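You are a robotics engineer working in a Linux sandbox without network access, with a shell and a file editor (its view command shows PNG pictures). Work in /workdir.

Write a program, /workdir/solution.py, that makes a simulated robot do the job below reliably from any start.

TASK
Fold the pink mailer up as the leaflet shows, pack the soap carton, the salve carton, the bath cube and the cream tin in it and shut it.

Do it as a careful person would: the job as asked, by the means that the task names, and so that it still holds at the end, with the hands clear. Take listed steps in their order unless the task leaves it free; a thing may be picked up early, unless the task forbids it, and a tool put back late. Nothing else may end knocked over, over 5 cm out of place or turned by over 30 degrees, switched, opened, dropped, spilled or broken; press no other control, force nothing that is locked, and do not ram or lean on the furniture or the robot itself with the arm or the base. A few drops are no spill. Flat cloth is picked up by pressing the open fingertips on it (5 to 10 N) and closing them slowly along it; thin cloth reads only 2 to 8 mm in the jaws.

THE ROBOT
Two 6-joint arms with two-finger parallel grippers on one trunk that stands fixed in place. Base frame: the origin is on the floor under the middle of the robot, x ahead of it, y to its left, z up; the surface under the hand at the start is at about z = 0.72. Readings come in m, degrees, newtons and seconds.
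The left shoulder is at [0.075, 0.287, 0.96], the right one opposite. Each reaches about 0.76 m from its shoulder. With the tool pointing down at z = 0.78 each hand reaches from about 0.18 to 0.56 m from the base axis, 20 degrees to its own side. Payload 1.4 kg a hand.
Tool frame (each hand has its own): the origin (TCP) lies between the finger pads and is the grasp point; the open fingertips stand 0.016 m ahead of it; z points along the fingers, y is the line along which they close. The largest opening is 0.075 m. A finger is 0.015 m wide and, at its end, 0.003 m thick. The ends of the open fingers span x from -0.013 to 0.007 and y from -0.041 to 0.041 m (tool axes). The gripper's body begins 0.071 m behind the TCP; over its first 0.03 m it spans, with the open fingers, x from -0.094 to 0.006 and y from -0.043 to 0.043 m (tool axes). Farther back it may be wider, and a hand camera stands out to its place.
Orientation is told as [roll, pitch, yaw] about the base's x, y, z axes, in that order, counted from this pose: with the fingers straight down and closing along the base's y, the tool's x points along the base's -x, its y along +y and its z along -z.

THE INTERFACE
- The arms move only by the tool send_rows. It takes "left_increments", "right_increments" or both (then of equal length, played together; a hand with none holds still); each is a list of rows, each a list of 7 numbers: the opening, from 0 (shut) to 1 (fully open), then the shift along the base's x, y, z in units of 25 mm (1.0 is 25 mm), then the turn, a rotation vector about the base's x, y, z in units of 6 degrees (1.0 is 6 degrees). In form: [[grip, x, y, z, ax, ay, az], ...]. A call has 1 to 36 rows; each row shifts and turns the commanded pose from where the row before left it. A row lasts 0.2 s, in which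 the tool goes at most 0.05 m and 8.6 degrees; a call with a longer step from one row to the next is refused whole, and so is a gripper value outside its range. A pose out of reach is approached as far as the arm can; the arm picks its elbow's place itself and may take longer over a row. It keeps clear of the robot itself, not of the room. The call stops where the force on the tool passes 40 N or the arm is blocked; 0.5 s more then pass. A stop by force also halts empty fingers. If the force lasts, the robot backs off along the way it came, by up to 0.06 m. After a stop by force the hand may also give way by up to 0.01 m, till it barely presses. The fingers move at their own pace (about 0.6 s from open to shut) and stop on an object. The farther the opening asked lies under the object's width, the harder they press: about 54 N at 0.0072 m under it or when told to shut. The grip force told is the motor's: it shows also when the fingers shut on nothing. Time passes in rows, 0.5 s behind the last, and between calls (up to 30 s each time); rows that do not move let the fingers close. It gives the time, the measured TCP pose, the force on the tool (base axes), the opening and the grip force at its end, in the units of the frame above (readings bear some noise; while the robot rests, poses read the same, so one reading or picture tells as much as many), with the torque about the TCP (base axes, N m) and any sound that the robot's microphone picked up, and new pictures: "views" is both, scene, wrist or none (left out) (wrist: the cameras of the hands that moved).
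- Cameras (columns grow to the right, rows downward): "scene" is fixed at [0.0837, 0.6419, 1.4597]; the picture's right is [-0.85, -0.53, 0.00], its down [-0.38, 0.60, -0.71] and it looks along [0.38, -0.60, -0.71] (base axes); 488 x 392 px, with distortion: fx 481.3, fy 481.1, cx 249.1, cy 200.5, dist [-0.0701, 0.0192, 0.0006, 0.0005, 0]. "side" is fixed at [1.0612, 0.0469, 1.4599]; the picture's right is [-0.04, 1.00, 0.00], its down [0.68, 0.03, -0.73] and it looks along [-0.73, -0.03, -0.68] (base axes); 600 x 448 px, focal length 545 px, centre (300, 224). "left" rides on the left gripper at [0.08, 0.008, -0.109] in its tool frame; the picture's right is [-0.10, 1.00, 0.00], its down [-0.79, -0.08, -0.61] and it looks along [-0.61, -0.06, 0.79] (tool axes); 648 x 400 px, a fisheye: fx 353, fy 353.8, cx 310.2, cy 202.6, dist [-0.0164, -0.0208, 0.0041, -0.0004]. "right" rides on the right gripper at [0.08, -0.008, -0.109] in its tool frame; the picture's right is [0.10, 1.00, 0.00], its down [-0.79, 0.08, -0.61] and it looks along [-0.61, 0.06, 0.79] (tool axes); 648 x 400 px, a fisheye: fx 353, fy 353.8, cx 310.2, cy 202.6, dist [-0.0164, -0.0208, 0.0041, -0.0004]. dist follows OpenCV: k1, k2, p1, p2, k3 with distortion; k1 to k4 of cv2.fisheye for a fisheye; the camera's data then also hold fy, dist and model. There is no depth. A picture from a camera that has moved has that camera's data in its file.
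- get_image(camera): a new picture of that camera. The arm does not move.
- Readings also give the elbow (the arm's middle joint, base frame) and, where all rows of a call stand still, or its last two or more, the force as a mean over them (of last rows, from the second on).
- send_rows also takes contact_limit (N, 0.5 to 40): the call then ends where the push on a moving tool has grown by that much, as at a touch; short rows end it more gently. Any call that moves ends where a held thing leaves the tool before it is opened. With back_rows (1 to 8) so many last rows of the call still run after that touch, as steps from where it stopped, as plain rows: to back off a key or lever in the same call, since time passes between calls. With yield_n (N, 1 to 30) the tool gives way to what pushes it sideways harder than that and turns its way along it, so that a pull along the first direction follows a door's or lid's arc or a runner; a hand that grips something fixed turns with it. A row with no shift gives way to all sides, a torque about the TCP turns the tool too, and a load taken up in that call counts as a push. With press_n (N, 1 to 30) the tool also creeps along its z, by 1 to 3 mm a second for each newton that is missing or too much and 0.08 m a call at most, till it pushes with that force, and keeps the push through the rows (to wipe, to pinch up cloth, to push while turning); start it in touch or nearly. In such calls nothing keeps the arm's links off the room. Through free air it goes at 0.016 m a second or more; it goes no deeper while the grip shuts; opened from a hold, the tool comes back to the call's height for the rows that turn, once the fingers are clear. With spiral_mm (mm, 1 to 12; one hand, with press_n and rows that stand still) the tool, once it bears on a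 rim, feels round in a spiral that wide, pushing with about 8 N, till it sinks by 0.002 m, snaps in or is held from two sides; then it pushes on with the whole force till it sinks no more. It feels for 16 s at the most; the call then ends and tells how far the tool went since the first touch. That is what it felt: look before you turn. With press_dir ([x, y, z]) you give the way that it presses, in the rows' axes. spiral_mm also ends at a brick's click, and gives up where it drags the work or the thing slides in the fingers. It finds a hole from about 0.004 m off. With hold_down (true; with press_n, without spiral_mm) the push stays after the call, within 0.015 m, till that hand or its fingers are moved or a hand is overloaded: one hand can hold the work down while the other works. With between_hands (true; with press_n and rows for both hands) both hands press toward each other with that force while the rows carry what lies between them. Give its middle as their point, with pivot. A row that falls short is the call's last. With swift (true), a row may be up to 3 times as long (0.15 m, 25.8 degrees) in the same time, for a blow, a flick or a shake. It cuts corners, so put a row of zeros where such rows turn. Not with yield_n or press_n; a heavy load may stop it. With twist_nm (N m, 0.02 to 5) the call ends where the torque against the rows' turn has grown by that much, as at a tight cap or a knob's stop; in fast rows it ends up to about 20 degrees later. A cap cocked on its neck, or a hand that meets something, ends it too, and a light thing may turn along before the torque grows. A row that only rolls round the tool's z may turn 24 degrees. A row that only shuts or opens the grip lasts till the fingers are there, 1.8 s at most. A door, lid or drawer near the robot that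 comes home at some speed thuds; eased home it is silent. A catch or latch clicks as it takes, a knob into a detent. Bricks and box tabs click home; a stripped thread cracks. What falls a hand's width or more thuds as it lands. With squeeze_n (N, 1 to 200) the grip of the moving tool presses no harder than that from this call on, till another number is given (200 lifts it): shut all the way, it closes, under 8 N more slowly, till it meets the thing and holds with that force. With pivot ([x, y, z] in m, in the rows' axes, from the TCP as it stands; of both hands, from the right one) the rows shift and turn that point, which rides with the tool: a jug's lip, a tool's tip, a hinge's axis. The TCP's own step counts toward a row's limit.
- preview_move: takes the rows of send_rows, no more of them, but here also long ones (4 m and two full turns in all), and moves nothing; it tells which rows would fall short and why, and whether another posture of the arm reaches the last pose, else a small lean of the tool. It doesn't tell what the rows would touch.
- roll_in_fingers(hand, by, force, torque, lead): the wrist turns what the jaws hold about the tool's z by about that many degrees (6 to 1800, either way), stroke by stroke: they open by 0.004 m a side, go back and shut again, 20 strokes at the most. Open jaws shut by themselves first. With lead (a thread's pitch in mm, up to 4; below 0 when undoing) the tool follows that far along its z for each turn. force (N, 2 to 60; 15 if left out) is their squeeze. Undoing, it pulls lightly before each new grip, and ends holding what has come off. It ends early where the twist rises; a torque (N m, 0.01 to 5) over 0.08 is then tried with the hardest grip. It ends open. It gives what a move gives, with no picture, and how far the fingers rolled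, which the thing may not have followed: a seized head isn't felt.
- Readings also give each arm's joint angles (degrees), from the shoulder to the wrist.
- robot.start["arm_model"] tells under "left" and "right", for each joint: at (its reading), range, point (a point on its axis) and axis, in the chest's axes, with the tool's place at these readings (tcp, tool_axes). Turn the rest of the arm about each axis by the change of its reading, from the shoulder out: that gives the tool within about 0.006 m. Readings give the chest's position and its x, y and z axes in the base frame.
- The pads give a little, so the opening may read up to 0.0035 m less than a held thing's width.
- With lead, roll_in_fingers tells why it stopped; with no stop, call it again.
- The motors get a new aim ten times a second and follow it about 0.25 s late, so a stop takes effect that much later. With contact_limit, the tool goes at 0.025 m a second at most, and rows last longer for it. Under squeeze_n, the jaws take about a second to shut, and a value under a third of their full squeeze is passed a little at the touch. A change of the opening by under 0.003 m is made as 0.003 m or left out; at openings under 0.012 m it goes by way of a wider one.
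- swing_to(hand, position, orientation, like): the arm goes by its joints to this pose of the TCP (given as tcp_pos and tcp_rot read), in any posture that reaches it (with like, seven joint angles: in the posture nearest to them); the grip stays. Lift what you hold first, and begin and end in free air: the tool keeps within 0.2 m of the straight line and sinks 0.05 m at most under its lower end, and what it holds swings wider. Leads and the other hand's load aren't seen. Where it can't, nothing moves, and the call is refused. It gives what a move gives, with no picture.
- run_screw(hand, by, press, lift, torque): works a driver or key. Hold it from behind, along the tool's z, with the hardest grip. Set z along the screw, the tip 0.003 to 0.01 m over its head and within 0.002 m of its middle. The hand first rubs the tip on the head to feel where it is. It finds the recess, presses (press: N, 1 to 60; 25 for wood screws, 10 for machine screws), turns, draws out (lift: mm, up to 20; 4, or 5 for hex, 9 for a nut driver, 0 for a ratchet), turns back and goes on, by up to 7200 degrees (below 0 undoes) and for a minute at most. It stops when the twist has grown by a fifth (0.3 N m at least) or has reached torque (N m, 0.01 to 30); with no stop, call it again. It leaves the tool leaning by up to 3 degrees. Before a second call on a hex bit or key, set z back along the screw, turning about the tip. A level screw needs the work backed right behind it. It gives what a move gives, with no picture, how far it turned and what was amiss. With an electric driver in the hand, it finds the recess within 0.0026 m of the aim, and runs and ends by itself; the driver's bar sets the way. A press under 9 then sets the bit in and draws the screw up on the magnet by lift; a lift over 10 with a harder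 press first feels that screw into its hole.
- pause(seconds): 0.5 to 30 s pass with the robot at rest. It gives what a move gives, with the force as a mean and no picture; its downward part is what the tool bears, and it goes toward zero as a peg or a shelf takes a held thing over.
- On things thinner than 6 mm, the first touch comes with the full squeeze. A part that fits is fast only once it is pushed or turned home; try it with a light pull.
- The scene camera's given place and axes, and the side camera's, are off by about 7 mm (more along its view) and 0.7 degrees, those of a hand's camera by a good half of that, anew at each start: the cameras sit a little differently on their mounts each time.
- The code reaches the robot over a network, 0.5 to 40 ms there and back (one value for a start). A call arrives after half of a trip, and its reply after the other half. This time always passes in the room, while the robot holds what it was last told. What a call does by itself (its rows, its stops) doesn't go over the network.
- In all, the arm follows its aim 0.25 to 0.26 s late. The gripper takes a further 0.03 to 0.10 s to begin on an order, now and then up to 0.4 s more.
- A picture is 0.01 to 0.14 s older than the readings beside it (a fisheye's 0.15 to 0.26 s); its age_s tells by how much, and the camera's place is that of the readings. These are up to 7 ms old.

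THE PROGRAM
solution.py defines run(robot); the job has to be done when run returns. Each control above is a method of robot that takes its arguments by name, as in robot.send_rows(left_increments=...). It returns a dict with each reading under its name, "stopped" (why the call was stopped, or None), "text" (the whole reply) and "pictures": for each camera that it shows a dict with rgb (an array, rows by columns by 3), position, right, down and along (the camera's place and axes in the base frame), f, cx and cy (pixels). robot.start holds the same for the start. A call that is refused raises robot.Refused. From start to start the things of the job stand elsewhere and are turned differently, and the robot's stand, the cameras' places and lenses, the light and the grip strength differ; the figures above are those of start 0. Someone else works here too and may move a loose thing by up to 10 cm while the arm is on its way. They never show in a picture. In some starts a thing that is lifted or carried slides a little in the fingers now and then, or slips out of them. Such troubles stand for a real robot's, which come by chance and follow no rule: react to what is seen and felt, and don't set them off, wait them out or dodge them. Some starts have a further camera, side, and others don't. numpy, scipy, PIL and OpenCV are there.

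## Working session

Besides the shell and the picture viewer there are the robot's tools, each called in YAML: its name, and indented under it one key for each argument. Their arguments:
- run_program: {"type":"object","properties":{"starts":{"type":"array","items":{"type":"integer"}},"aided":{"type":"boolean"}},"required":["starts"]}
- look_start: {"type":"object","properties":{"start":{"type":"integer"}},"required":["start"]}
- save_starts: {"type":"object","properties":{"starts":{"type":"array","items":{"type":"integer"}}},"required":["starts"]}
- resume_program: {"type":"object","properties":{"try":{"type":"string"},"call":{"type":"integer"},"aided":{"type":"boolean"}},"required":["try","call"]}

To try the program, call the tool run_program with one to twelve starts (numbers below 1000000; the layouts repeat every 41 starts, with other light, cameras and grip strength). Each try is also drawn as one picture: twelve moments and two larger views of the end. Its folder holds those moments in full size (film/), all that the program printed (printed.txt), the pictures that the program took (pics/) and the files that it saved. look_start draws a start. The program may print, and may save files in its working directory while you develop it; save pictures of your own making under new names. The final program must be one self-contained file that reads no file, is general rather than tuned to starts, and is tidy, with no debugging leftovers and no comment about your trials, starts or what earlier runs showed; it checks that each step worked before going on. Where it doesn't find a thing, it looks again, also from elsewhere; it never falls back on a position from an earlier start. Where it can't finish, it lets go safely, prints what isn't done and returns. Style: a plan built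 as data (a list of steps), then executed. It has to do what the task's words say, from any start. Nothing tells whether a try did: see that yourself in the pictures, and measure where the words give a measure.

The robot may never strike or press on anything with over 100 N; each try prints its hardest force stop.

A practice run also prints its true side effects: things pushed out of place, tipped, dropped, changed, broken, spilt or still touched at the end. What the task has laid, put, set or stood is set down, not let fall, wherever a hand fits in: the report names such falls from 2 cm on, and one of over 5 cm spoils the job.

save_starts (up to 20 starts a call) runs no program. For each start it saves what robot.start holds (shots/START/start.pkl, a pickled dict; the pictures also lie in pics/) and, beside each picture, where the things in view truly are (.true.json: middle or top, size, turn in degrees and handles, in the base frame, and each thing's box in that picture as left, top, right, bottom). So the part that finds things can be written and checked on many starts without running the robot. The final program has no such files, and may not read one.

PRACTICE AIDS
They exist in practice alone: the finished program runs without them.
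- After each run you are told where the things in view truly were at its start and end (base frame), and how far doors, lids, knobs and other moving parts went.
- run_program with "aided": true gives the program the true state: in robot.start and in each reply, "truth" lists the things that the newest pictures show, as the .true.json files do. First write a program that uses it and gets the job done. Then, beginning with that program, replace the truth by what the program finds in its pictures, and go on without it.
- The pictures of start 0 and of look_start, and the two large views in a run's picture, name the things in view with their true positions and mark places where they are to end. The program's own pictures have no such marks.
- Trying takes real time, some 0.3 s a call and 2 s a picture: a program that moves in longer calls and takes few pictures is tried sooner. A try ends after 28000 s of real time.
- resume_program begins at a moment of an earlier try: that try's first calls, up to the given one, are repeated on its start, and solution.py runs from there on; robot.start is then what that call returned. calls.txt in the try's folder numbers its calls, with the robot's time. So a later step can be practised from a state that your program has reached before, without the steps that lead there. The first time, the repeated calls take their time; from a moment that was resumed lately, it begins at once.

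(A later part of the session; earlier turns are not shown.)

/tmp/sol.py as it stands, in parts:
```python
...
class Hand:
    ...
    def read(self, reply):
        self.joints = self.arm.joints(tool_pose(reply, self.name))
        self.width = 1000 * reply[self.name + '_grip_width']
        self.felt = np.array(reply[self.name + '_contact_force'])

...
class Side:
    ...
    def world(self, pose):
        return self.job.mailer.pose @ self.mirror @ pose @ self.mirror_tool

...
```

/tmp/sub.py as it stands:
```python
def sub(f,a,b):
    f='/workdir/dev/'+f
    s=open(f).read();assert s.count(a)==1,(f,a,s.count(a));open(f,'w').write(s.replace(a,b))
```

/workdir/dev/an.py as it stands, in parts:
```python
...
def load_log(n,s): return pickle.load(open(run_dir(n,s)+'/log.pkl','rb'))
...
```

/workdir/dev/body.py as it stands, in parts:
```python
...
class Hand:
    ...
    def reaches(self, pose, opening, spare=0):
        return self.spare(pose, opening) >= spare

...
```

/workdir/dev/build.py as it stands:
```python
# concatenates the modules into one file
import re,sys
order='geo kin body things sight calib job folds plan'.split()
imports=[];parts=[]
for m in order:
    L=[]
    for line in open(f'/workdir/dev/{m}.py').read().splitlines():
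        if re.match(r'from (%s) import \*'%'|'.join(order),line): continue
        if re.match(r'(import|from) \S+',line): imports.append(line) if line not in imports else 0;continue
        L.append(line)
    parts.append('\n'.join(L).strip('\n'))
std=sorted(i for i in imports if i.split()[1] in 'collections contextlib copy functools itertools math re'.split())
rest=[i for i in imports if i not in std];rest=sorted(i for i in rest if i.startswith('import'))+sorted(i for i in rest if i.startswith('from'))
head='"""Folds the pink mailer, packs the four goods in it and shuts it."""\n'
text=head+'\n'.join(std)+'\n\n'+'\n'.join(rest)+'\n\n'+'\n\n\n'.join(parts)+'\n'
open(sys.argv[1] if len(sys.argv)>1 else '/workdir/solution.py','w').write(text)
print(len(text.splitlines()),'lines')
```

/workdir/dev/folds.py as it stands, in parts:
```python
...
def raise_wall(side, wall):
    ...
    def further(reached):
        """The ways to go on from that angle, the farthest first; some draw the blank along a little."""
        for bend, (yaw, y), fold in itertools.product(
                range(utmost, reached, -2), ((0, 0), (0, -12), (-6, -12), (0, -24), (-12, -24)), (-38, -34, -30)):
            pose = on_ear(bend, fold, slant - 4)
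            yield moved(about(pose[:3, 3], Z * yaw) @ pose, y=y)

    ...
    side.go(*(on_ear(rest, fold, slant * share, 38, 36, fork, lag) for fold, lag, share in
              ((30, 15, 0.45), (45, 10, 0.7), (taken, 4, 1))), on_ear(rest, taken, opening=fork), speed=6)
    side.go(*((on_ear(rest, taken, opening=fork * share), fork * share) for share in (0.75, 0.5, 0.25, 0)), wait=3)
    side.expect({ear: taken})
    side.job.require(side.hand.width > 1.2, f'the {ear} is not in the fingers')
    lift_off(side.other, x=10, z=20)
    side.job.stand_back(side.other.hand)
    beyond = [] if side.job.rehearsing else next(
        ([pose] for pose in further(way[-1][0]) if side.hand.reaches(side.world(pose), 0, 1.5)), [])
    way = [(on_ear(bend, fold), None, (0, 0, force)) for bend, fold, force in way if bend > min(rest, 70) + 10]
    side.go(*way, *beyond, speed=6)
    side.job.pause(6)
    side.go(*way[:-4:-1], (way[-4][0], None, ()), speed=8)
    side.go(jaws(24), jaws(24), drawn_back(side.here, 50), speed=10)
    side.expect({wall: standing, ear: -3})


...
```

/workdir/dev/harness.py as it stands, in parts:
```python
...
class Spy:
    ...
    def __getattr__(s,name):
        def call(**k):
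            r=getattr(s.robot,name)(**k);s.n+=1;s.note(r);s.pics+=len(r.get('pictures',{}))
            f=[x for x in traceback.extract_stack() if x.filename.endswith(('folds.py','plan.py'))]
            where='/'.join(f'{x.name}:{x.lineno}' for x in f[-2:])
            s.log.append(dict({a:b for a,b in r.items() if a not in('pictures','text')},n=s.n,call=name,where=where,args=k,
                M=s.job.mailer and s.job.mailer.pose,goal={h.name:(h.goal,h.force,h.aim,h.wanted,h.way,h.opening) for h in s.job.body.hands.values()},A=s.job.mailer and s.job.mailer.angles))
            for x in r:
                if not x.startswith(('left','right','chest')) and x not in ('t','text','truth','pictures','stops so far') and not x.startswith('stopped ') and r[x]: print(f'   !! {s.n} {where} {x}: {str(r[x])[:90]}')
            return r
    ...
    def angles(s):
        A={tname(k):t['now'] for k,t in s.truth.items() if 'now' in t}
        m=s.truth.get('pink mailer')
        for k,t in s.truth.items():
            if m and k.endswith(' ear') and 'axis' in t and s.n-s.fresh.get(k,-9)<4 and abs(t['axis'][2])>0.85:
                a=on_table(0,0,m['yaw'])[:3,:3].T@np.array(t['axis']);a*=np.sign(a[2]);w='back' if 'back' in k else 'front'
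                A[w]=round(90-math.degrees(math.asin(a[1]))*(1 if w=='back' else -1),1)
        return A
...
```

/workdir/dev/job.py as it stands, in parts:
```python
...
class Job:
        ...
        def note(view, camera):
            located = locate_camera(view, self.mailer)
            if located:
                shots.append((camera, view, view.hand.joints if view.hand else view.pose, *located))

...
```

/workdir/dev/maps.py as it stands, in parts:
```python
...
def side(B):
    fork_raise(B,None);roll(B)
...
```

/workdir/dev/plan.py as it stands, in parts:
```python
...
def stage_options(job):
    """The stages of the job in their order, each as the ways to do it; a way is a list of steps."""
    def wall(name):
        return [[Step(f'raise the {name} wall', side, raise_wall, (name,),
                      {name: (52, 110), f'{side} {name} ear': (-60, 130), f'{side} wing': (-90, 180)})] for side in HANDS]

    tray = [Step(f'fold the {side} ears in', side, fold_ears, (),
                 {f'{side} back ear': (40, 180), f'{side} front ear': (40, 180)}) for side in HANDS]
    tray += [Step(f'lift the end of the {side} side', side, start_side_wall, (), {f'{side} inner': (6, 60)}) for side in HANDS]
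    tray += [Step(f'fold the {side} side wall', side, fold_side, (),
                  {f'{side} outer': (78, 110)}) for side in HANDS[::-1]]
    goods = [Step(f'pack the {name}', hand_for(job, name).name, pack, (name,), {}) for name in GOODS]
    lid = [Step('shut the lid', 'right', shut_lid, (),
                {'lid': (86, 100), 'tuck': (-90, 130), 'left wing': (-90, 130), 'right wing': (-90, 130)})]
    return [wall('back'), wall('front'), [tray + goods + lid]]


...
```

```bash
cd /workdir/runs; for s in 25 26 20; do echo "== $s"; awk '/^\[12\]/,/^end/' 132_start$s/out.txt | cut -c1-150; done
```

```text
== 25
[12] call 510 t 1108 real 3358: shut the lid (right)
  513 look l at [409. -27. -93.] moved [-0.3  2.1 -0.2] ERR [ 0.5  0.4 -0.1]
shut the lid: the wing is not folded
  541 look lr at [406. -35. -93.] moved [-2.8 -7.1 -0.7] ERR [-0.  -0.7 -0.7] lid -1(-1) tuck 2(-0) Lwing 1(-1) Rwing 19(18)
  544 look l at [408. -32. -93.] moved [ 1.9  3.1 -0.2] ERR [ 1.8  2.4 -0.9]
  560 look l at [410. -32. -95.] moved [ 3.1  1.8 -2. ] ERR [-0.   0.7  0.2] | Rwing 172~172
  576 look r at [413. -34. -93.] moved [ 3.3 -2.6  2.5] ERR [ 0.3 -1.9 -0.3] lid 15(14) | Rwing 103~100 Lwing 172~172
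    578 fold_tuck:421 6/6 r [ 25.7  41.  205.9] w 51.9 BOX [-1. -1.  0.] Rtop 92 back 91 Rwing 103 Lwing 172 lid 15 tuck 5
    580 fold_tuck:422 1/1 l [ 66.4  36.  108.1] w 5.3 N 51
    582 fold_tuck:424 3/3 r [ 25.2  29.8 201.1] w 51.6 tuck 12
    584 fold_tuck:424 1/1 r [ 25.5  25.6 198.1] w 51.6 lid 17 tuck 16
    586 fold_tuck:424 1/1 r [ 25.   17.8 190.5] w 51.6 tuck 32
    588 fold_tuck:424 2/2 r [ 24.6  10.5 172.9] w 51.7 tuck 59
    590 fold_tuck:424 3/3 r [ 27.2  13.3 153.8] w 51.9 tuck 90
    592 fold_tuck:424 3/3 r [ 27.9  25.8 140.1] w 52.0 BOX [-1.  3. -1.] tuck 115
    594 fold_tuck:428 1/1 l [ 64.4  37.4 109.4] w 5.3 N 50
    596 fold_tuck:430 3/3 r [ 26.6  18.8 137.6] w 32.5 N 20 BOX [-1.  6.  1.]
    598 fold_tuck:434 1/1 r [ 26.2  18.5 137.9] w 32.5 N 20
    600 release_wing:391 15/15 l [129.1  29.3 100.3] w 37.0 Lwing 110
    602 lead_tuck_in:473 2/2 l [160.8  56.9 101.9] w 37.0
    605 lead_tuck_in:475 11/11 l [-4.1 68.  38.2] w 0.0 N 39
    607 lead_tuck_in:481 5/5 r [ 26.4   7.6 131.4] w 30.9 N 11 lid 26
    609 lead_tuck_in:479 1/1 l [-4.8 66.9 38.8] w 0.0 N 40
    611 lead_tuck_in:481 6/6 r [ 28.   -3.8 120.5] w 30.6 N 10 lid 37
    613 lead_tuck_in:481 4/4 r [ 27.9 -14.7  99.6] w 31.5 N 2 Lwing 104 lid 53
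    615 lead_tuck_in:481 2/2 r [ 28.2 -17.6  92.2] w 31.6 N 4 lid 58
    617 lead_tuck_in:481 2/2 r [ 28.4 -19.   85.2] w 31.9 N 5 lid 63
    619 lead_tuck_in:481 2/2 r [ 27.9 -19.5  74.9] w 34.0 BOX [-1. 10.  1.] lid 71 tuck 112
    621 lead_tuck_in:482 1/1 l [-5.  72.6 40.2] w 0.0 N 39 BOX [-3. 12.  2.] tuck 109
    623 lead_tuck_in:483 11/11 r [ 22.9 -53.4  66.1] w 71.8 BOX [-2. -3. -2.] lid 76 tuck 101
    625 shut_lid:495 4/4 r [ 22.8 -56.2  56. ] w 71.8 lid 86 tuck 94
    627 shut_lid:495 4/4 r [ 21.5 -60.8  48.6] w 71.8 lid 91 tuck 88
    630 shut_lid:497 14/14 r [ 24.6 -50.   91.5] w 71.7
    632 shut_lid:498 4/4 r [ 25.1 -49.6 136.7] w 71.7
    634 shut_lid:500 8/8 l [44.2 80.6 50.2] w 0.0 N 39
  637 look r at [412. -34. -95.] moved [-1.3  0.3 -2.2] ERR [ 3.  -0.6 -0.5] lid 90(91) | Lwing 103~100 tuck 88~88
  642 look lr at [410. -34. -95.] moved [-2.6  0.   0.1] ERR [ 0.4 -0.6 -0.4] lid 91(91) tuck 88(88) Lwing 100(103) Rwing 100(103)
end [13] call 642 t 1294 real 3881 cpu 194 pics 258
== 26
[12] call 519 t 1007 real 3131: shut the lid (right)
  522 look l at [407.  -2. -91.] moved [-0.6  2.4  0.1] ERR [0.6 0.3 0.2]
  539 look l at [407.  -5. -93.] moved [-0.9 -1.9 -1.2] ERR [1.  0.2 0.9] | Rwing 172~172
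  555 look r at [410. -10. -90.] moved [ 3.6 -5.   2.7] ERR [ 0.6 -2.7  0.7] lid 17(14) | Rwing 103~100 Lwing 172~172
    557 fold_tuck:421 6/6 r [ 27.9  35.6 207.5] w 52.2 BOX [-2. -3. -2.] Rwing 103 back 91 lid 14 Lwing 172 tuck 4
    559 fold_tuck:422 1/1 l [ 70.6  38.1 105.1] w 4.8 N 33
    561 fold_tuck:424 3/3 r [ 26.9  24.5 201.5] w 52.2 lid 17 tuck 12
    563 fold_tuck:424 2/2 r [ 27.3  19.5 198.3] w 52.2 tuck 15
    565 fold_tuck:424 1/1 r [ 26.7  15.5 194.6] w 52.2 tuck 22
    567 fold_tuck:424 1/1 r [ 26.5   2.3 171. ] w 52.2 tuck 59
    569 fold_tuck:424 4/4 r [ 28.8   7.1 148.3] w 52.2 tuck 92
    571 fold_tuck:424 3/3 r [ 29.6  24.3 137.5] w 52.5 BOX [-2.  7.  0.] tuck 112
    573 fold_tuck:428 1/1 l [ 69.2  42.  105.1] w 4.8 N 33
    575 fold_tuck:430 3/3 r [ 27.8  18.7 136.5] w 31.1 N 14 tuck 116
    577 fold_tuck:434 1/1 r [ 27.9  18.7 136.8] w 31.1 N 15
    579 release_wing:391 15/15 l [130.2  28.5 100.7] w 36.6 lid 19 Lwing 109
    581 lead_tuck_in:473 2/2 l [163.1  55.   98.4] w 36.6
    584 lead_tuck_in:475 11/11 l [-2.9 71.1 39.9] w 0.0 N 46
    586 lead_tuck_in:481 4/4 r [ 28.   10.5 132. ] w 29.6 N 7 lid 25
    588 lead_tuck_in:479 1/1 l [-2.7 69.1 40.6] w 0.0 N 45
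    590 lead_tuck_in:481 6/6 r [ 29.2  -2.4 121.6] w 29.6 N 6 lid 35
    592 lead_tuck_in:481 4/4 r [ 29.4 -14.3 101. ] w 31.1 N 4 lid 50
    594 lead_tuck_in:481 2/2 r [ 29.4 -17.3  94.5] w 31.1 N 5 lid 54
    596 lead_tuck_in:481 2/2 r [ 29.3 -20.4  81.4] w 32.9 lid 63 Lwing 104
    598 lead_tuck_in:481 2/2 r [ 29.4 -19.8  76.8] w 33.3 N 3 lid 66
    600 lead_tuck_in:482 1/1 l [-3.7 72.5 40.6] w 0.0 N 46 BOX [-5. 10.  1.]
    602 lead_tuck_in:483 11/11 r [ 24.7 -50.8  69.4] w 72.2 BOX [-4. -2. -1.] lid 70 tuck 103
    604 shut_lid:495 4/4 r [ 25.1 -55.9  57.7] w 72.2 lid 82 tuck 96
    606 shut_lid:495 4/4 r [ 24.7 -60.3  46.4] w 72.2 BOX [-3. -4. -2.] lid 91 tuck 88
    609 shut_lid:497 14/14 r [ 26.9 -50.3  93. ] w 71.8
    611 shut_lid:498 4/4 r [ 27.2 -50.8 138.1] w 71.8
    613 shut_lid:500 8/8 l [45.8 77.3 43.1] w 0.0 N 46
  616 look r at [408.  -7. -92.] moved [-1.9  3.6 -1.7] ERR [ 1.7  0.9 -0.1] lid 98(91) | Lwing 103~100 tuck 88~88
  621 look lr at [408.  -8. -91.] moved [-0.3 -1.8  0.8] ERR [ 1.4 -0.9  0.7] lid 85(91) tuck 84(88) Lwing 95(103) Rwing 96(103)
shut the lid: the lid is at 85 degrees
  624 look lr at [408.  -8. -91.] moved [-0.1  0.1 -0. ] ERR [ 1.4 -0.8  0.7] lid 85(91) tuck 84(88) Lwing 89(103) Rwing 94(103)
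    626 shut_lid:495 7/7 r [ 29.8 -70.5  49.7] w 72.2 BOX [-1. -1. -1.]
    628 shut_lid:495 4/4 r [ 30.4 -70.9  46.8] w 72.2
    631 shut_lid:497 14/14 r [ 24.9 -50.5  93.4] w 72.2
    633 shut_lid:498 4/4 r [ 26.2 -50.3 138.2] w 72.2
  636 look r at [409.  -7. -92.] moved [ 0.7  1.1 -0.7] ERR [2.1 0.3 0. ] lid 97(92)
  640 look lr at [408.  -8. -91.] moved [-0.5 -1.2  0.7] ERR [ 1.6 -0.9  0.7] lid 86(92) tuck 84(88) Lwing 86(103) Rwing 90(103)
shut the lid: the lid is at 86 degrees
  643 look lr at [408.  -9. -91.] moved [ 0.1 -0.8 -0. ] ERR [ 1.7 -1.7  0.6] lid 86(92) tuck 83(88) Lwing 82(103) Rwing 86(103)
    645 shut_lid:495 7/7 r [ 31.3 -71.7  49.2] w 72.2
    647 shut_lid:495 4/4 r [ 32.1 -71.8  46.7] w 72.2
    650 shut_lid:497 14/14 r [ 25.4 -50.7  93.7] w 72.2
    652 shut_lid:498 4/4 r [ 23.9 -49.8 137.2] w 72.2
  655 look r at [409.  -7. -91.] moved [ 0.7  2.7 -0.4] ERR [2.3 1.  0.2] lid 101(92)
  659 look lr at [408.  -9. -91.] moved [-0.9 -2.1  0.6] ERR [ 1.4 -1.   0.9] lid 92(92) tuck 88(88) Lwing 66(103) Rwing 86(103)
end [13] call 659 t 1205 real 3606 cpu 186 pics 284
== 20
[12] call 586 t 1145 real 3493: shut the lid (right)
  590 look l at [409.   1. -93.] moved [-1.2 -0.5  0.1] ERR [-1.5  0.  -0.7]
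  611 look l at [407.   1. -94.] moved [-2.5  0.  -1.2] ERR [-1.4  1.3  0.1] | Rwing 172~172
  628 look r at [407.  -1. -92.] moved [-0.2 -2.1  2.5] ERR [-0.6 -0.8 -0.4] lid 17(14) | Rwing 103~100 Lwing 172~172
    630 fold_tuck:421 6/6 r [ 25.8  39.1 207.1] w 51.8 BOX [ 0. -0. -1.] Rtop 93 Rwing 103 back 91 lid 14 Lwing 172 tuck 6
    632 fold_tuck:422 1/1 l [ 68.4  38.5 106.8] w 4.8 N 53
    634 fold_tuck:424 3/3 r [ 25.1  27.5 201.8] w 51.8 lid 16 tuck 13
    636 fold_tuck:424 1/1 r [ 24.9  21.6 197.6] w 51.8 tuck 20
    638 fold_tuck:424 2/2 r [ 25.5  14.6 190.6] w 51.8 tuck 33
    640 fold_tuck:424 2/2 r [ 24.8   7.7 172.4] w 51.8 tuck 62
    642 fold_tuck:424 3/3 r [ 27.6  11.3 154.9] w 51.8 tuck 89
    644 fold_tuck:424 3/3 r [ 28.4  23.7 141.7] w 52.2 BOX [ 0.  4. -1.] tuck 114
    646 fold_tuck:428 1/1 l [ 65.6  39.3 107.8] w 4.8 N 53
    648 fold_tuck:430 3/3 r [ 26.6  16.7 138.9] w 31.4 N 16 BOX [-0.  7.  1.] tuck 116
    650 fold_tuck:434 1/1 r [ 26.4  16.5 139.3] w 31.4 N 16
    652 release_wing:391 16/16 l [131.   28.8 101.1] w 35.8 lid 19 Lwing 108
    654 lead_tuck_in:473 2/2 l [163.5  55.2 101.4] w 35.8
    657 lead_tuck_in:475 11/11 l [-2.1 68.6 39. ] w 0.0 N 41
    659 lead_tuck_in:481 4/4 r [ 28.1   1.8 126.4] w 29.4 N 6 BOX [1. 9. 0.] lid 32 Lwing 104
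    661 lead_tuck_in:479 1/1 l [-2.6 68.4 39.8] w 0.0 N 41
    663 lead_tuck_in:481 6/6 r [ 28.9  -8.8 115.1] w 29.1 N 5 lid 43
    665 lead_tuck_in:481 4/4 r [ 29.5 -20.6  93.3] w 29.4 N 2 lid 60 tuck 110
    667 lead_tuck_in:481 2/2 r [ 29.1 -21.1  86. ] w 31.4 N 3 lid 64 tuck 112
    669 lead_tuck_in:481 2/2 r [ 28.7 -21.6  78.2] w 32.3 N 3 lid 69 tuck 114
    671 lead_tuck_in:482 1/1 l [-2.4 70.  39.6] w 0.0 N 41
    673 lead_tuck_in:483 10/10 r [ 25.  -57.4  65.5] w 72.6 BOX [ 2. -3. -1.] lid 77 tuck 100
    675 shut_lid:495 4/4 r [ 25.3 -60.   57.1] w 72.6 lid 86 tuck 94
    677 shut_lid:495 4/4 r [ 24.3 -64.   48.3] w 72.6 lid 91 tuck 88
    680 shut_lid:497 14/14 r [ 25.6 -52.2  92.2] w 72.3
    682 shut_lid:498 4/4 r [ 25.  -51.8 137.3] w 72.3
    684 shut_lid:500 8/8 l [45.6 78.8 48.6] w 0.0 N 41
  688 look r at [403.  -3. -93.] moved [-3.4 -2.2 -1.3] ERR [ 0.9  0.  -0.7] lid 83(91) | Lwing 103~100 tuck 88~88
  694 look lr at [403.  -3. -93.] moved [-0.6  0.2  0.2] ERR [ 0.3  0.2 -0.5] lid 86(91) tuck 87(88) Lwing 97(103) Rwing 95(103)
shut the lid: the lid is at 86 degrees
  698 look lr at [403.  -3. -93.] moved [ 0.  -0.1 -0. ] ERR [ 0.3  0.1 -0.5] lid 86(91) tuck 87(88) Lwing 96(103) Rwing 88(103)
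    700 shut_lid:495 7/7 r [ 29.9 -72.1  51.9] w 72.3 BOX [ 0. -0.  1.]
    702 shut_lid:495 4/4 r [ 30.2 -71.8  49. ] w 72.3
    705 shut_lid:497 14/14 r [ 25.6 -53.   91.5] w 72.3
    707 shut_lid:498 4/4 r [ 26.1 -53.4 137. ] w 72.3
  711 look r at [403.  -4. -93.] moved [ 0.3 -0.7 -0.1] ERR [ 0.6 -0.6 -0.6] lid 82(92)
  716 look lr at [403.  -3. -93.] moved [-0.4  0.4  0.1] ERR [ 0.2 -0.2 -0.5] lid 88(92) tuck 85(88) Lwing 96(103) Rwing 86(103)
end [13] call 716 t 1337 real 4017 cpu 205 pics 337
```

```bash
cd /workdir/dev; cat > /tmp/t.py <<'EOF'
from an import *
for s in (29,20,31,17,16,26,28,21,24,22,25):
    L=load_log(132,s);o=[];last=None;sp=Spy.__new__(Spy);sp.truth={};sp.fresh={};sp.n=0;sp.t=0
    for e in L:
        sp.n=e['n'];sp.note(e)
        if 'gather' in e['where']: break
        if e['call']=='get_image' and e.get('truth'):
            A=sp.angles();v=A.get('front')
            if v is not None and v>60 and (last is None or abs(v-last)>=1.2): o.append(f"{sp.t:.0f}s:{v:.0f}/{A.get('back',0):.0f}");last=v
    print(s,*o)
EOF
python3 - < /tmp/t.py; cd ../runs; awk '/^\[1\]/,/^\[6\]/' 132_start29/out.txt | cut -c1-160
```

```text
29 372s:88/72 377s:144/72 388s:89/73 391s:86/73 497s:80/70 542s:79/70
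20 412s:89/72 418s:144/71 429s:89/74 432s:87/73 552s:82/71
31 351s:88/71 356s:145/71 368s:89/71 371s:87/72 478s:82/70 524s:81/70
17 382s:89/71 387s:145/70 399s:90/72 402s:87/72 499s:81/70 545s:80/70
16 371s:89/71 376s:145/71 388s:89/73 390s:86/73 495s:81/70 539s:80/70
26 376s:88/73 381s:143/74 392s:89/74 394s:86/74 479s:79/70
28 436s:89/70 441s:144/72 453s:89/72 456s:86/73 563s:80/70
21 379s:89/71 384s:140/71 397s:89/72 399s:82/73 496s:76/70
24 428s:89/72 433s:144/70 444s:89/73 447s:87/73 550s:80/68
22 396s:89/69 402s:144/70 413s:90/71 416s:87/72 560s:82/70
25 403s:89/72 408s:144/72 420s:89/73 423s:86/73 541s:81/69 586s:80/70
[1] call 136 t 244 real 1688: raise the front wall (right)
  136 set_aside cream tin
  140 find crea 1v [345. -53.  71.]f0 ERR[-1.1 -1.9  9.8] z9
  148 drag [ 392. -113.  -68.]
  153 look r at [343.  23. -70.] moved [-0.6  1.4  0.2] ERR [-1.7  0.9  0.5]
  159 look lr at [388. -92. -68.] moved [1.1 7.9 0.4] ERR [-0.1 -0.7 -0.1] | back 73~75
  164 look lr at [ 392. -111.  -68.] moved [ 0.5 -0.6  0.1] ERR [-0.2 -0.5 -0.1]
  173 look lr at [ 392. -112.  -68.] moved [ 0.3 -0.4 -0.1] ERR [ 0.1 -0.9 -0.3]
  177 look r at [ 392. -111.  -68.] moved [-0.3  0.9  0.1] ERR [-0.2 -0.1 -0.1]
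    178 prise_up:40 9/9 r [112.2 -77.7   1.8] w 74.5 BOX [-0.  0.  0.] back 73
    180 prise_up:41 4/4 r [112.2 -77.5   1.8] w 65.0 N 6
    182 prise_up:42 6/6 r [113.4 -78.4   0.2] w 64.8 N 6
    184 prise_up:43 5/5 r [113.1 -78.6   0.2] w 64.6 N 10
    186 prise_up:44 11/11 r [105.4 -77.9  17.2] w 60.7 N 6 RFear 41
    188 prise_up:47 10/10 r [117.6 -76.4  49.3] w 74.7 RFear 17
  193 look r at [ 392. -111.  -68.] moved [-0.6  0.1  0.1] ERR [-0.7 -0.4 -0.1] | RFear 17~15
    195 hold_down:22 6/6 l [ 55.7 -19.5   5.6] w 0.0 N 38
    197 raise_wall:87 6/6 r [124.  -84.2  21.2] w 35.6
    199 raise_wall:88 18/18 r [ 98.1 -94.   31.1] w 35.8 RFear 54
    201 raise_wall:90 7/7 r [108.7 -94.2  24.3] w 2.2 N 50 RFear 60
    203 lift_off:26 3/3 l [ 65.6 -18.   20.6] w 0.0 N 39
    206 raise_wall:98 36/36 r [119.9 -51.8  46.4] w 2.2 N 50 BOX [-3.  8.  1.] RFear -12 front 88 back 72
    208 raise_wall:98 21/21 r [112.1 -24.8  39.2] w 2.3 N 50 BOX [-3. 12. -3.] RFear -35 front 144
    211 raise_wall:100 19/19 r [118.6 -56.3  43.8] w 2.2 N 50 BOX [ 0.  7. -2.] RFear -6 front 89 back 73
    213 raise_wall:101 7/7 r [154.1 -63.5  76.8] w 24.1 front 86
  219 look lr at [ 398. -109.  -70.] moved [ 5.7  2.7 -2.2] ERR [-0.7  0.3 -0.4] front 88(86) RFear -4(-6) Rwing 0(0)
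[2] call 219 t 398 real 2032: fold the left ears in (left)
  219 drag [404. -15. -90.]
  224 look r at [ 397. -107.  -70.] moved [-0.8  1.2  0.2] ERR [-1.5  1.5 -0.2] | LFear -9~-0
  230 look lr at [404. -27. -89.] moved [ 1.  -3.2 -0.5] ERR [0.3 0.4 0.3]
  235 look lr at [404. -15. -90.] moved [-0.2  1.2 -0.3] ERR [-0.2  0.8 -0.4]
  244 look lr at [403. -15. -90.] moved [-1.2 -0.3 -0. ] ERR [-1.3  0.5 -0.4]
  250 look l at [403. -16. -90.] moved [ 0.1 -0.3  0.1] ERR [-1.3  0.3 -0.3]
  262 look lr at [403. -15. -90.] moved [ 0.3  0.1 -0.1] ERR [-1.   0.5 -0.5] LBear 92(81) LFear 89(84) | front 80~82
[3] call 262 t 497 real 2232: fold the right ears in (right)
  268 look r at [402. -17. -90.] moved [-0.6 -1.4 -0.1] ERR [-1.6 -1.  -0.6]
  280 look lr at [403. -17. -90.] moved [ 0.2 -1.   0. ] ERR [-1.1 -1.3 -0.5] RBear 89(79) RFear 90(84)
[4] call 280 t 542 real 2333: lift the end of the left side (left)
  284 look l at [404. -16. -90.] moved [ 1.   1.1 -0. ] ERR [-0.1 -0.2 -0.5]
  295 look lr at [403. -17. -90.] moved [-0.7 -0.5 -0. ] ERR [-1.3 -0.3 -0.5] Linner 11(14)
[5] call 295 t 573 real 2401: lift the end of the right side (right)
  299 look r at [404. -17. -90.] moved [ 0.8 -0.4  0.1] ERR [-0.5 -0.6 -0.4]
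  310 look lr at [402. -19. -90.] moved [-0.8 -1.4  0.1] ERR [-0.7 -0.8 -0.3] Rinner 12(14)
[6] call 310 t 606 real 2465: fold the right side wall (right)
```

```bash
cd /workdir/dev; cat > /tmp/e.py <<'EOF'
exec(open('/tmp/sub.py').read())
sub('folds.py','''        ([pose] for pose in further(way[-1][0]) if side.hand.reaches(side.world(pose), 0, 1.5)), [])''','''        ([(pose, None, (0, 0, -6.5))] for pose in further(way[-1][0]) if side.hand.reaches(side.world(pose), 0, 1.5)), [])''')
sub('plan.py',"'lid': (86, 100)","'lid': (83, 100)")
EOF
python3 /tmp/e.py; python3 build.py /tmp/sol.py; python3 - <<'EOF'
import ast,re,collections
src=open('/tmp/sol.py').read();t=ast.parse(src)
names=[n.name for n in ast.walk(t) if isinstance(n,(ast.FunctionDef,ast.ClassDef))]
names+=[x.id for n in t.body if isinstance(n,ast.Assign) for tt in n.targets for x in ast.walk(tt) if isinstance(x,ast.Name)]
for n in names:
    if len(re.findall(r'\b'+n+r'\b',src))<2: print('unused',n)
print([n for n,c in collections.Counter(n.name for n in t.body if isinstance(n,(ast.FunctionDef,ast.ClassDef))).items() if c>1])
for f in ast.walk(t):
    if isinstance(f,ast.FunctionDef):
        used={x.id for x in ast.walk(f) if isinstance(x,ast.Name) and isinstance(x.ctx,ast.Load)}
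        st={x.id for x in ast.walk(f) if isinstance(x,ast.Name) and isinstance(x.ctx,ast.Store)}|{a.arg for a in f.args.args}
        u=st-used-{'_','self'}
        if u: print(f.name,u)
print(max(map(len,src.splitlines())),sum(len(l)>130 for l in src.splitlines()))
EOF
cat kin.py things.py calib.py
```

```text
2216 lines
unused rays
unused run
unused NARROW
[]
shape {'axes'}
look {'loose', 'hands'}
139 5
from geo import *

# ---------------------------------------------------------------- the arms


class Arm:
    """Kinematics of one arm, from the model that the robot gives."""

    def __init__(self, model, chest):
        moving = [i for i, (low, high) in enumerate(model['range']) if high > low]
        self.moving = moving
        self.limits = np.array(model['range'], float)[moving]
        self.axes = unit(np.array(model['axis'], float)[moving])
        self.points = 1000 * (np.array(model['point'], float)[moving] + chest)
        self.home = np.array(model['at'], float)[moving]
        u, _, vt = np.linalg.svd(np.array(model['tool_axes'], float).T)
        self.tool = frame(u @ vt, 1000 * (np.array(model['tcp'], float) + chest))
        base, shoulder, elbow, wrist, yoke, flange = self.points
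        centre = flange + self.axes[5] * ((yoke - flange) @ self.axes[5])
        self.centre = carry(inverse(self.tool), centre)
        self.lengths = [np.linalg.norm(b - a) for a, b in ((shoulder, elbow), (elbow, wrist), (wrist, centre))]
        self.offset = np.linalg.norm((shoulder - base)[:2])
        self.zero = np.zeros(6)
        self.zero = self.home - self.joints(self.tool)

    def chain(self, joints):
        """The tool's pose, and each joint's point and axis."""
        motion, points, axes = np.eye(4), [], []
        for point, axis, angle in zip(self.points, self.axes, joints - self.home):
            points.append(carry(motion, point))
            axes.append(motion[:3, :3] @ axis)
            motion = motion @ about(point, axis * angle)
        return motion @ self.tool, np.array(points), np.array(axes)

    def joints(self, pose):
        """Joint angles for a tool pose; None where the arm is too short."""
        upper, fore, link = self.lengths
        centre = carry(pose, self.centre) - [*self.points[0, :2], self.points[1, 2]]
        heading = math.atan2(centre[1], centre[0])
        out = np.array([math.cos(heading), math.sin(heading), 0.0])
        across = np.array([-out[1], out[0], 0.0])
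        along = pose[:3, 2]
        pitch = math.atan2(along @ out, along[2]) % (2 * math.pi)
        r = centre @ out - self.offset - link * math.sin(pitch)
        h = centre[2] - link * math.cos(pitch)
        cosine = (r * r + h * h - upper ** 2 - fore ** 2) / (2 * upper * fore)
        if abs(cosine) > 1:
            return None
        bend = math.acos(cosine)
        lift = math.atan2(r, h) - math.atan2(fore * math.sin(bend), upper + fore * math.cos(bend))
        hinge = out * math.cos(pitch) - Z * math.sin(pitch)
        side = self.axes[0, 2]
        angles = [side * heading, lift, bend, pitch - lift - bend, -side * math.asin(along @ across),
                  side * math.atan2(-pose[:3, 1] @ hinge, pose[:3, 0] @ hinge)]
        return np.degrees(angles) + self.zero

    def margin(self, joints):
        """How many degrees the joints keep from their limits, or steps of 2 mm the arm from its full length."""
        if joints is None:
            return -90.0
        spare = sum(self.lengths[:2]) * (1 - math.cos(math.radians(joints[2] - self.zero[2]) / 2))
        return min(*(joints - self.limits[:, 0]), *(self.limits[:, 1] - joints), spare / 2)


def tool_pose(reading, hand):
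    rotation = Rotation.from_euler('xyz', reading[hand + '_tcp_rot'], degrees=True).as_matrix()
    return frame(rotation @ DOWN, 1000 * np.array(reading[hand + '_tcp_pos']))
from geo import *

# ---------------------------------------------------------------- the things
# The mailer's frame: the origin is on the table under the middle of the bottom,
# x points to its right side, y to its back, z up.

CARD = 2.7


def mirrored(half):
    return half + [(-x, y) for x, y in reversed(half) if x]


def arc(x, y, radius, begin, end, count=5):
    return [(x + radius * math.cos(a), y + radius * math.sin(a)) for a in np.radians(np.linspace(begin, end, count))]


def die_cut():
    """Panels as name: (parent, point of the crease, its axis, outline in the flat blank)."""
    panels = {
        'bottom': (None, (0, 0), Z, mirrored([(98.3, -54), (98.3, 54)])),
        'front': ('bottom', (0, -54), -X, mirrored(arc(0, -112, 11, 90, 0) + [(95, -112), (95, -54)])),
        'back': ('bottom', (0, 54), X, mirrored([(95, 54), (95, 111.7)])),
        'lid': ('back', (0, 111.7), X, mirrored([(87, 111.7), (87, 216.2)])),
        'tuck': ('lid', (0, 216.2), X, mirrored([(82, 216.2)] + arc(64, 249.3, 18, 0, 90))),
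    }
    ear = [(95, 57), (145, 57), (145, 96), (120, 110), (95, 110)]
    wing = [(87, 115), (103, 119), (118, 131), (130, 147.5), (136, 161), (136, 192), (87, 211)]
    inner = [(163, 51), (219.7, 50), (219.7, 39), (222.3, 37), (222.3, 20), (219.7, 18)]
    inner += [(x, -y) for x, y in reversed(inner)]
    for side, s in (('right ', 1), ('left ', -1)):
        def own(points, sy=1):
            return [(s * x, sy * y) for x, y in points]
        panels.update({
            side + 'front ear': ('front', (s * 95, 0), -s * Y, own(ear, -1)),
            side + 'back ear': ('back', (s * 95, 0), -s * Y, own(ear)),
            side + 'outer': ('bottom', (s * 98.3, 0), -s * Y,
                             own([(98.3, -55.3), (156.3, -55.3), (156.3, 55.3), (98.3, 55.3)])),
            side + 'top': (side + 'outer', (s * 156.3, 0), -s * Y, own([(156.3, -51), (163, -51), (163, 51), (156.3, 51)])),
            side + 'inner': (side + 'top', (s * 163, 0), -s * Y, own(inner)),
            side + 'wing': ('lid', (s * 87, 0), -s * Y, own(wing)),
        })
    return panels


def round_about(outline, step):
    """Evenly spaced points along an outline, and its direction at each."""
    corners, points, along = np.array(outline, float), [], []
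    for a, b in zip(corners, np.roll(corners, -1, 0)):
        count = max(1, round(np.linalg.norm(b - a) / step))
        points += [a + (b - a) * index / count for index in range(count)]
        along += [(b - a) / count] * count
    return np.array(points), np.array(along)


def lifted(points, height):
    return np.c_[points, np.full(len(points), height)]


class Form:
    """Hinged slabs of one thickness, with points on their rims, round their faces and all over them."""

    def __init__(self, parts, thickness):
        self.parts, self.thickness = parts, thickness
        rims, self.faces, clouds = [], [], []
        for index, (_, _, _, outline) in enumerate(parts.values()):
            ring, along = round_about(outline, 5.0)
            for height in (0, thickness):
                rims.append(np.c_[lifted(ring + along / 2, height), lifted(unit(along), 0),
                                  lifted(np.full(len(ring), thickness - 2 * height), index)])
            layers = np.linspace(0, thickness, 3 + int(thickness / 2))
            self.faces += [(index, lifted(round_about(outline, 12.0)[0], height)) for height in layers]
            rims += [np.array([[*corner, height, *Z, 0, index]]) for corner in outline for height in layers[2:-2:2]]
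            contour = np.array(outline, np.float32)
            inner = [(x, y) for x in np.arange(ring[:, 0].min() + 3, ring[:, 0].max(), 7.0)
                     for y in np.arange(ring[:, 1].min() + 3, ring[:, 1].max(), 7.0)
                     if cv2.pointPolygonTest(contour, (x, y), False) > 0]
            clouds.append(lifted(lifted(np.r_[inner, ring], thickness - CARD / 2), index))
        rims, clouds = np.concatenate(rims), np.concatenate(clouds)
        self.rim, self.along, self.across, self.rim_part = rims[:, :3], rims[:, 3:6], rims[:, 6], rims[:, 7].astype(int)
        self.cloud, self.cloud_part = clouds[:, :3], clouds[:, 3].astype(int)
        self.loops = np.concatenate([loop for _, loop in self.faces])
        self.loop_part = np.concatenate([[index] * len(loop) for index, loop in self.faces])
        self.loop_ends = np.cumsum([len(loop) for _, loop in self.faces])[:-1]
        self.creases = list(parts)[1:]
        self.carries = np.array([[crease in self.line(name) for crease in self.creases] for name in parts], bool)

    def line(self, name):
        """A part and all that it hangs on."""
        return [name] + self.line(self.parts[name][0]) if name else []

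    def poses(self, angles):
        """The motion of each part out of the flat form."""
        poses = {}
        for name, (parent, point, axis, _) in self.parts.items():
            poses[name] = poses[parent] @ about((*point, CARD / 2), axis * angles.get(name, 0)) if parent else np.eye(4)
        return poses


BLANK = Form(die_cut(), CARD)


def solid(length, width, height):
    """A block, or with no width a round tin."""
    outline = mirrored([(length / 2, -width / 2), (length / 2, width / 2)]) if width else arc(0, 0, length / 2, 15, 360, 24)
    form = Form({'body': (None, (0, 0), Z, outline)}, height)
    form.width, form.radius = width or length, math.hypot(length, width) / 2
    form.period = 15 if not width else 90 if width == length else 180
    return form


def on_table(x, y, yaw, z=0.0):
    return frame(turn(Z * yaw), (x, y, z))


def yaw_of(pose):
    return math.degrees(math.atan2(pose[1, 0], pose[0, 0]))


class Thing:
    """Where a thing is thought to be, and how far its creases are bent."""

    def __init__(self, name, form, pose, angles=None):
        self.name, self.form, self.pose = name, form, pose
        self.angles = dict.fromkeys(form.creases, 0.0) | (angles or {})

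    def changed(self, pose=None, angles=None):
        return Thing(self.name, self.form, self.pose if pose is None else pose, self.angles | (angles or {}))

    def part_poses(self):
        return self.pose @ np.array(list(self.form.poses(self.angles).values()))

    def place(self, points, parts):
        poses = self.part_poses[parts]
        return np.einsum('nij,nj->ni', poses[:, :3, :3], points) + poses[:, :3, 3]

    def points(self):
        return self.place(self.form.cloud, self.form.cloud_part)
from sight import *
from body import *
from scipy.optimize import least_squares

# ---------------------------------------------------------------- calibration

ERROR_DOUBTS = np.repeat([3.0, 3.0, 3.0, 0.5, 6.0, 1.5], 3)
POSTURE_DOUBTS = np.repeat([0.9, 0.25], 3)
WIDE, NARROW = (40, 30, 20, 12, 8, 5, 4, 3), (12, 8, 5, 4, 3)


def locate_camera(view, blank):
    """The camera's pose as the flat blank tells it, and the covariance of that; None if the blank does not fit."""
    _, (correction,), normal = fit(blank, [view], np.full(3 + len(BLANK.creases), 1e-3), WIDE)
    found = view.corrected(correction)
    right, wrong = found.agreement(blank)
    if right < 15000 or wrong > 0.05 * right or len(found.match_edges(blank, 3)[0]) < 70:
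        return None
    return found.pose, np.linalg.inv(normal[-6:, -6:])


def calibrate(hands, sightings):
    """Sets the hands' errors from (hand or None, joints or given pose, located pose, covariance) of each picture.

    Gives the motion that brings the blank and the located cameras to their true places, and the typical miss.
    """
    weights = [np.linalg.cholesky(np.linalg.inv(covariance + np.diag(POSTURE_DOUBTS ** 2 * (1 if hand else 25)))).T
               for hand, _, _, covariance in sightings]

    def misses(numbers):
        for hand, errors in zip(hands, numbers[3:].reshape(2, -1)):
            hand.set_errors(errors)
        motion, found = on_table(*numbers[:3]), []
        for (hand, reading, located, _), weight in zip(sightings, weights):
            told, seen = hand.pose_at(reading) @ hand.camera if hand else reading, motion @ located
            found.append(weight @ np.r_[(told - seen)[:3, 3], turn_of(told[:3, :3] @ seen[:3, :3].T)])
        found = np.array(found)
        return np.r_[(found / (1 + (found ** 2).sum(1, keepdims=True) / 30) ** 0.25).ravel(),
                     numbers[3:] / np.tile(ERROR_DOUBTS, 2)]

    numbers = least_squares(misses, np.r_[0, 0, 0, hands[0].errors, hands[1].errors], max_nfev=12, x_scale=1.0).x
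    return on_table(*numbers[:3]), np.median(np.abs(misses(numbers)[:6 * len(sightings)]))
```

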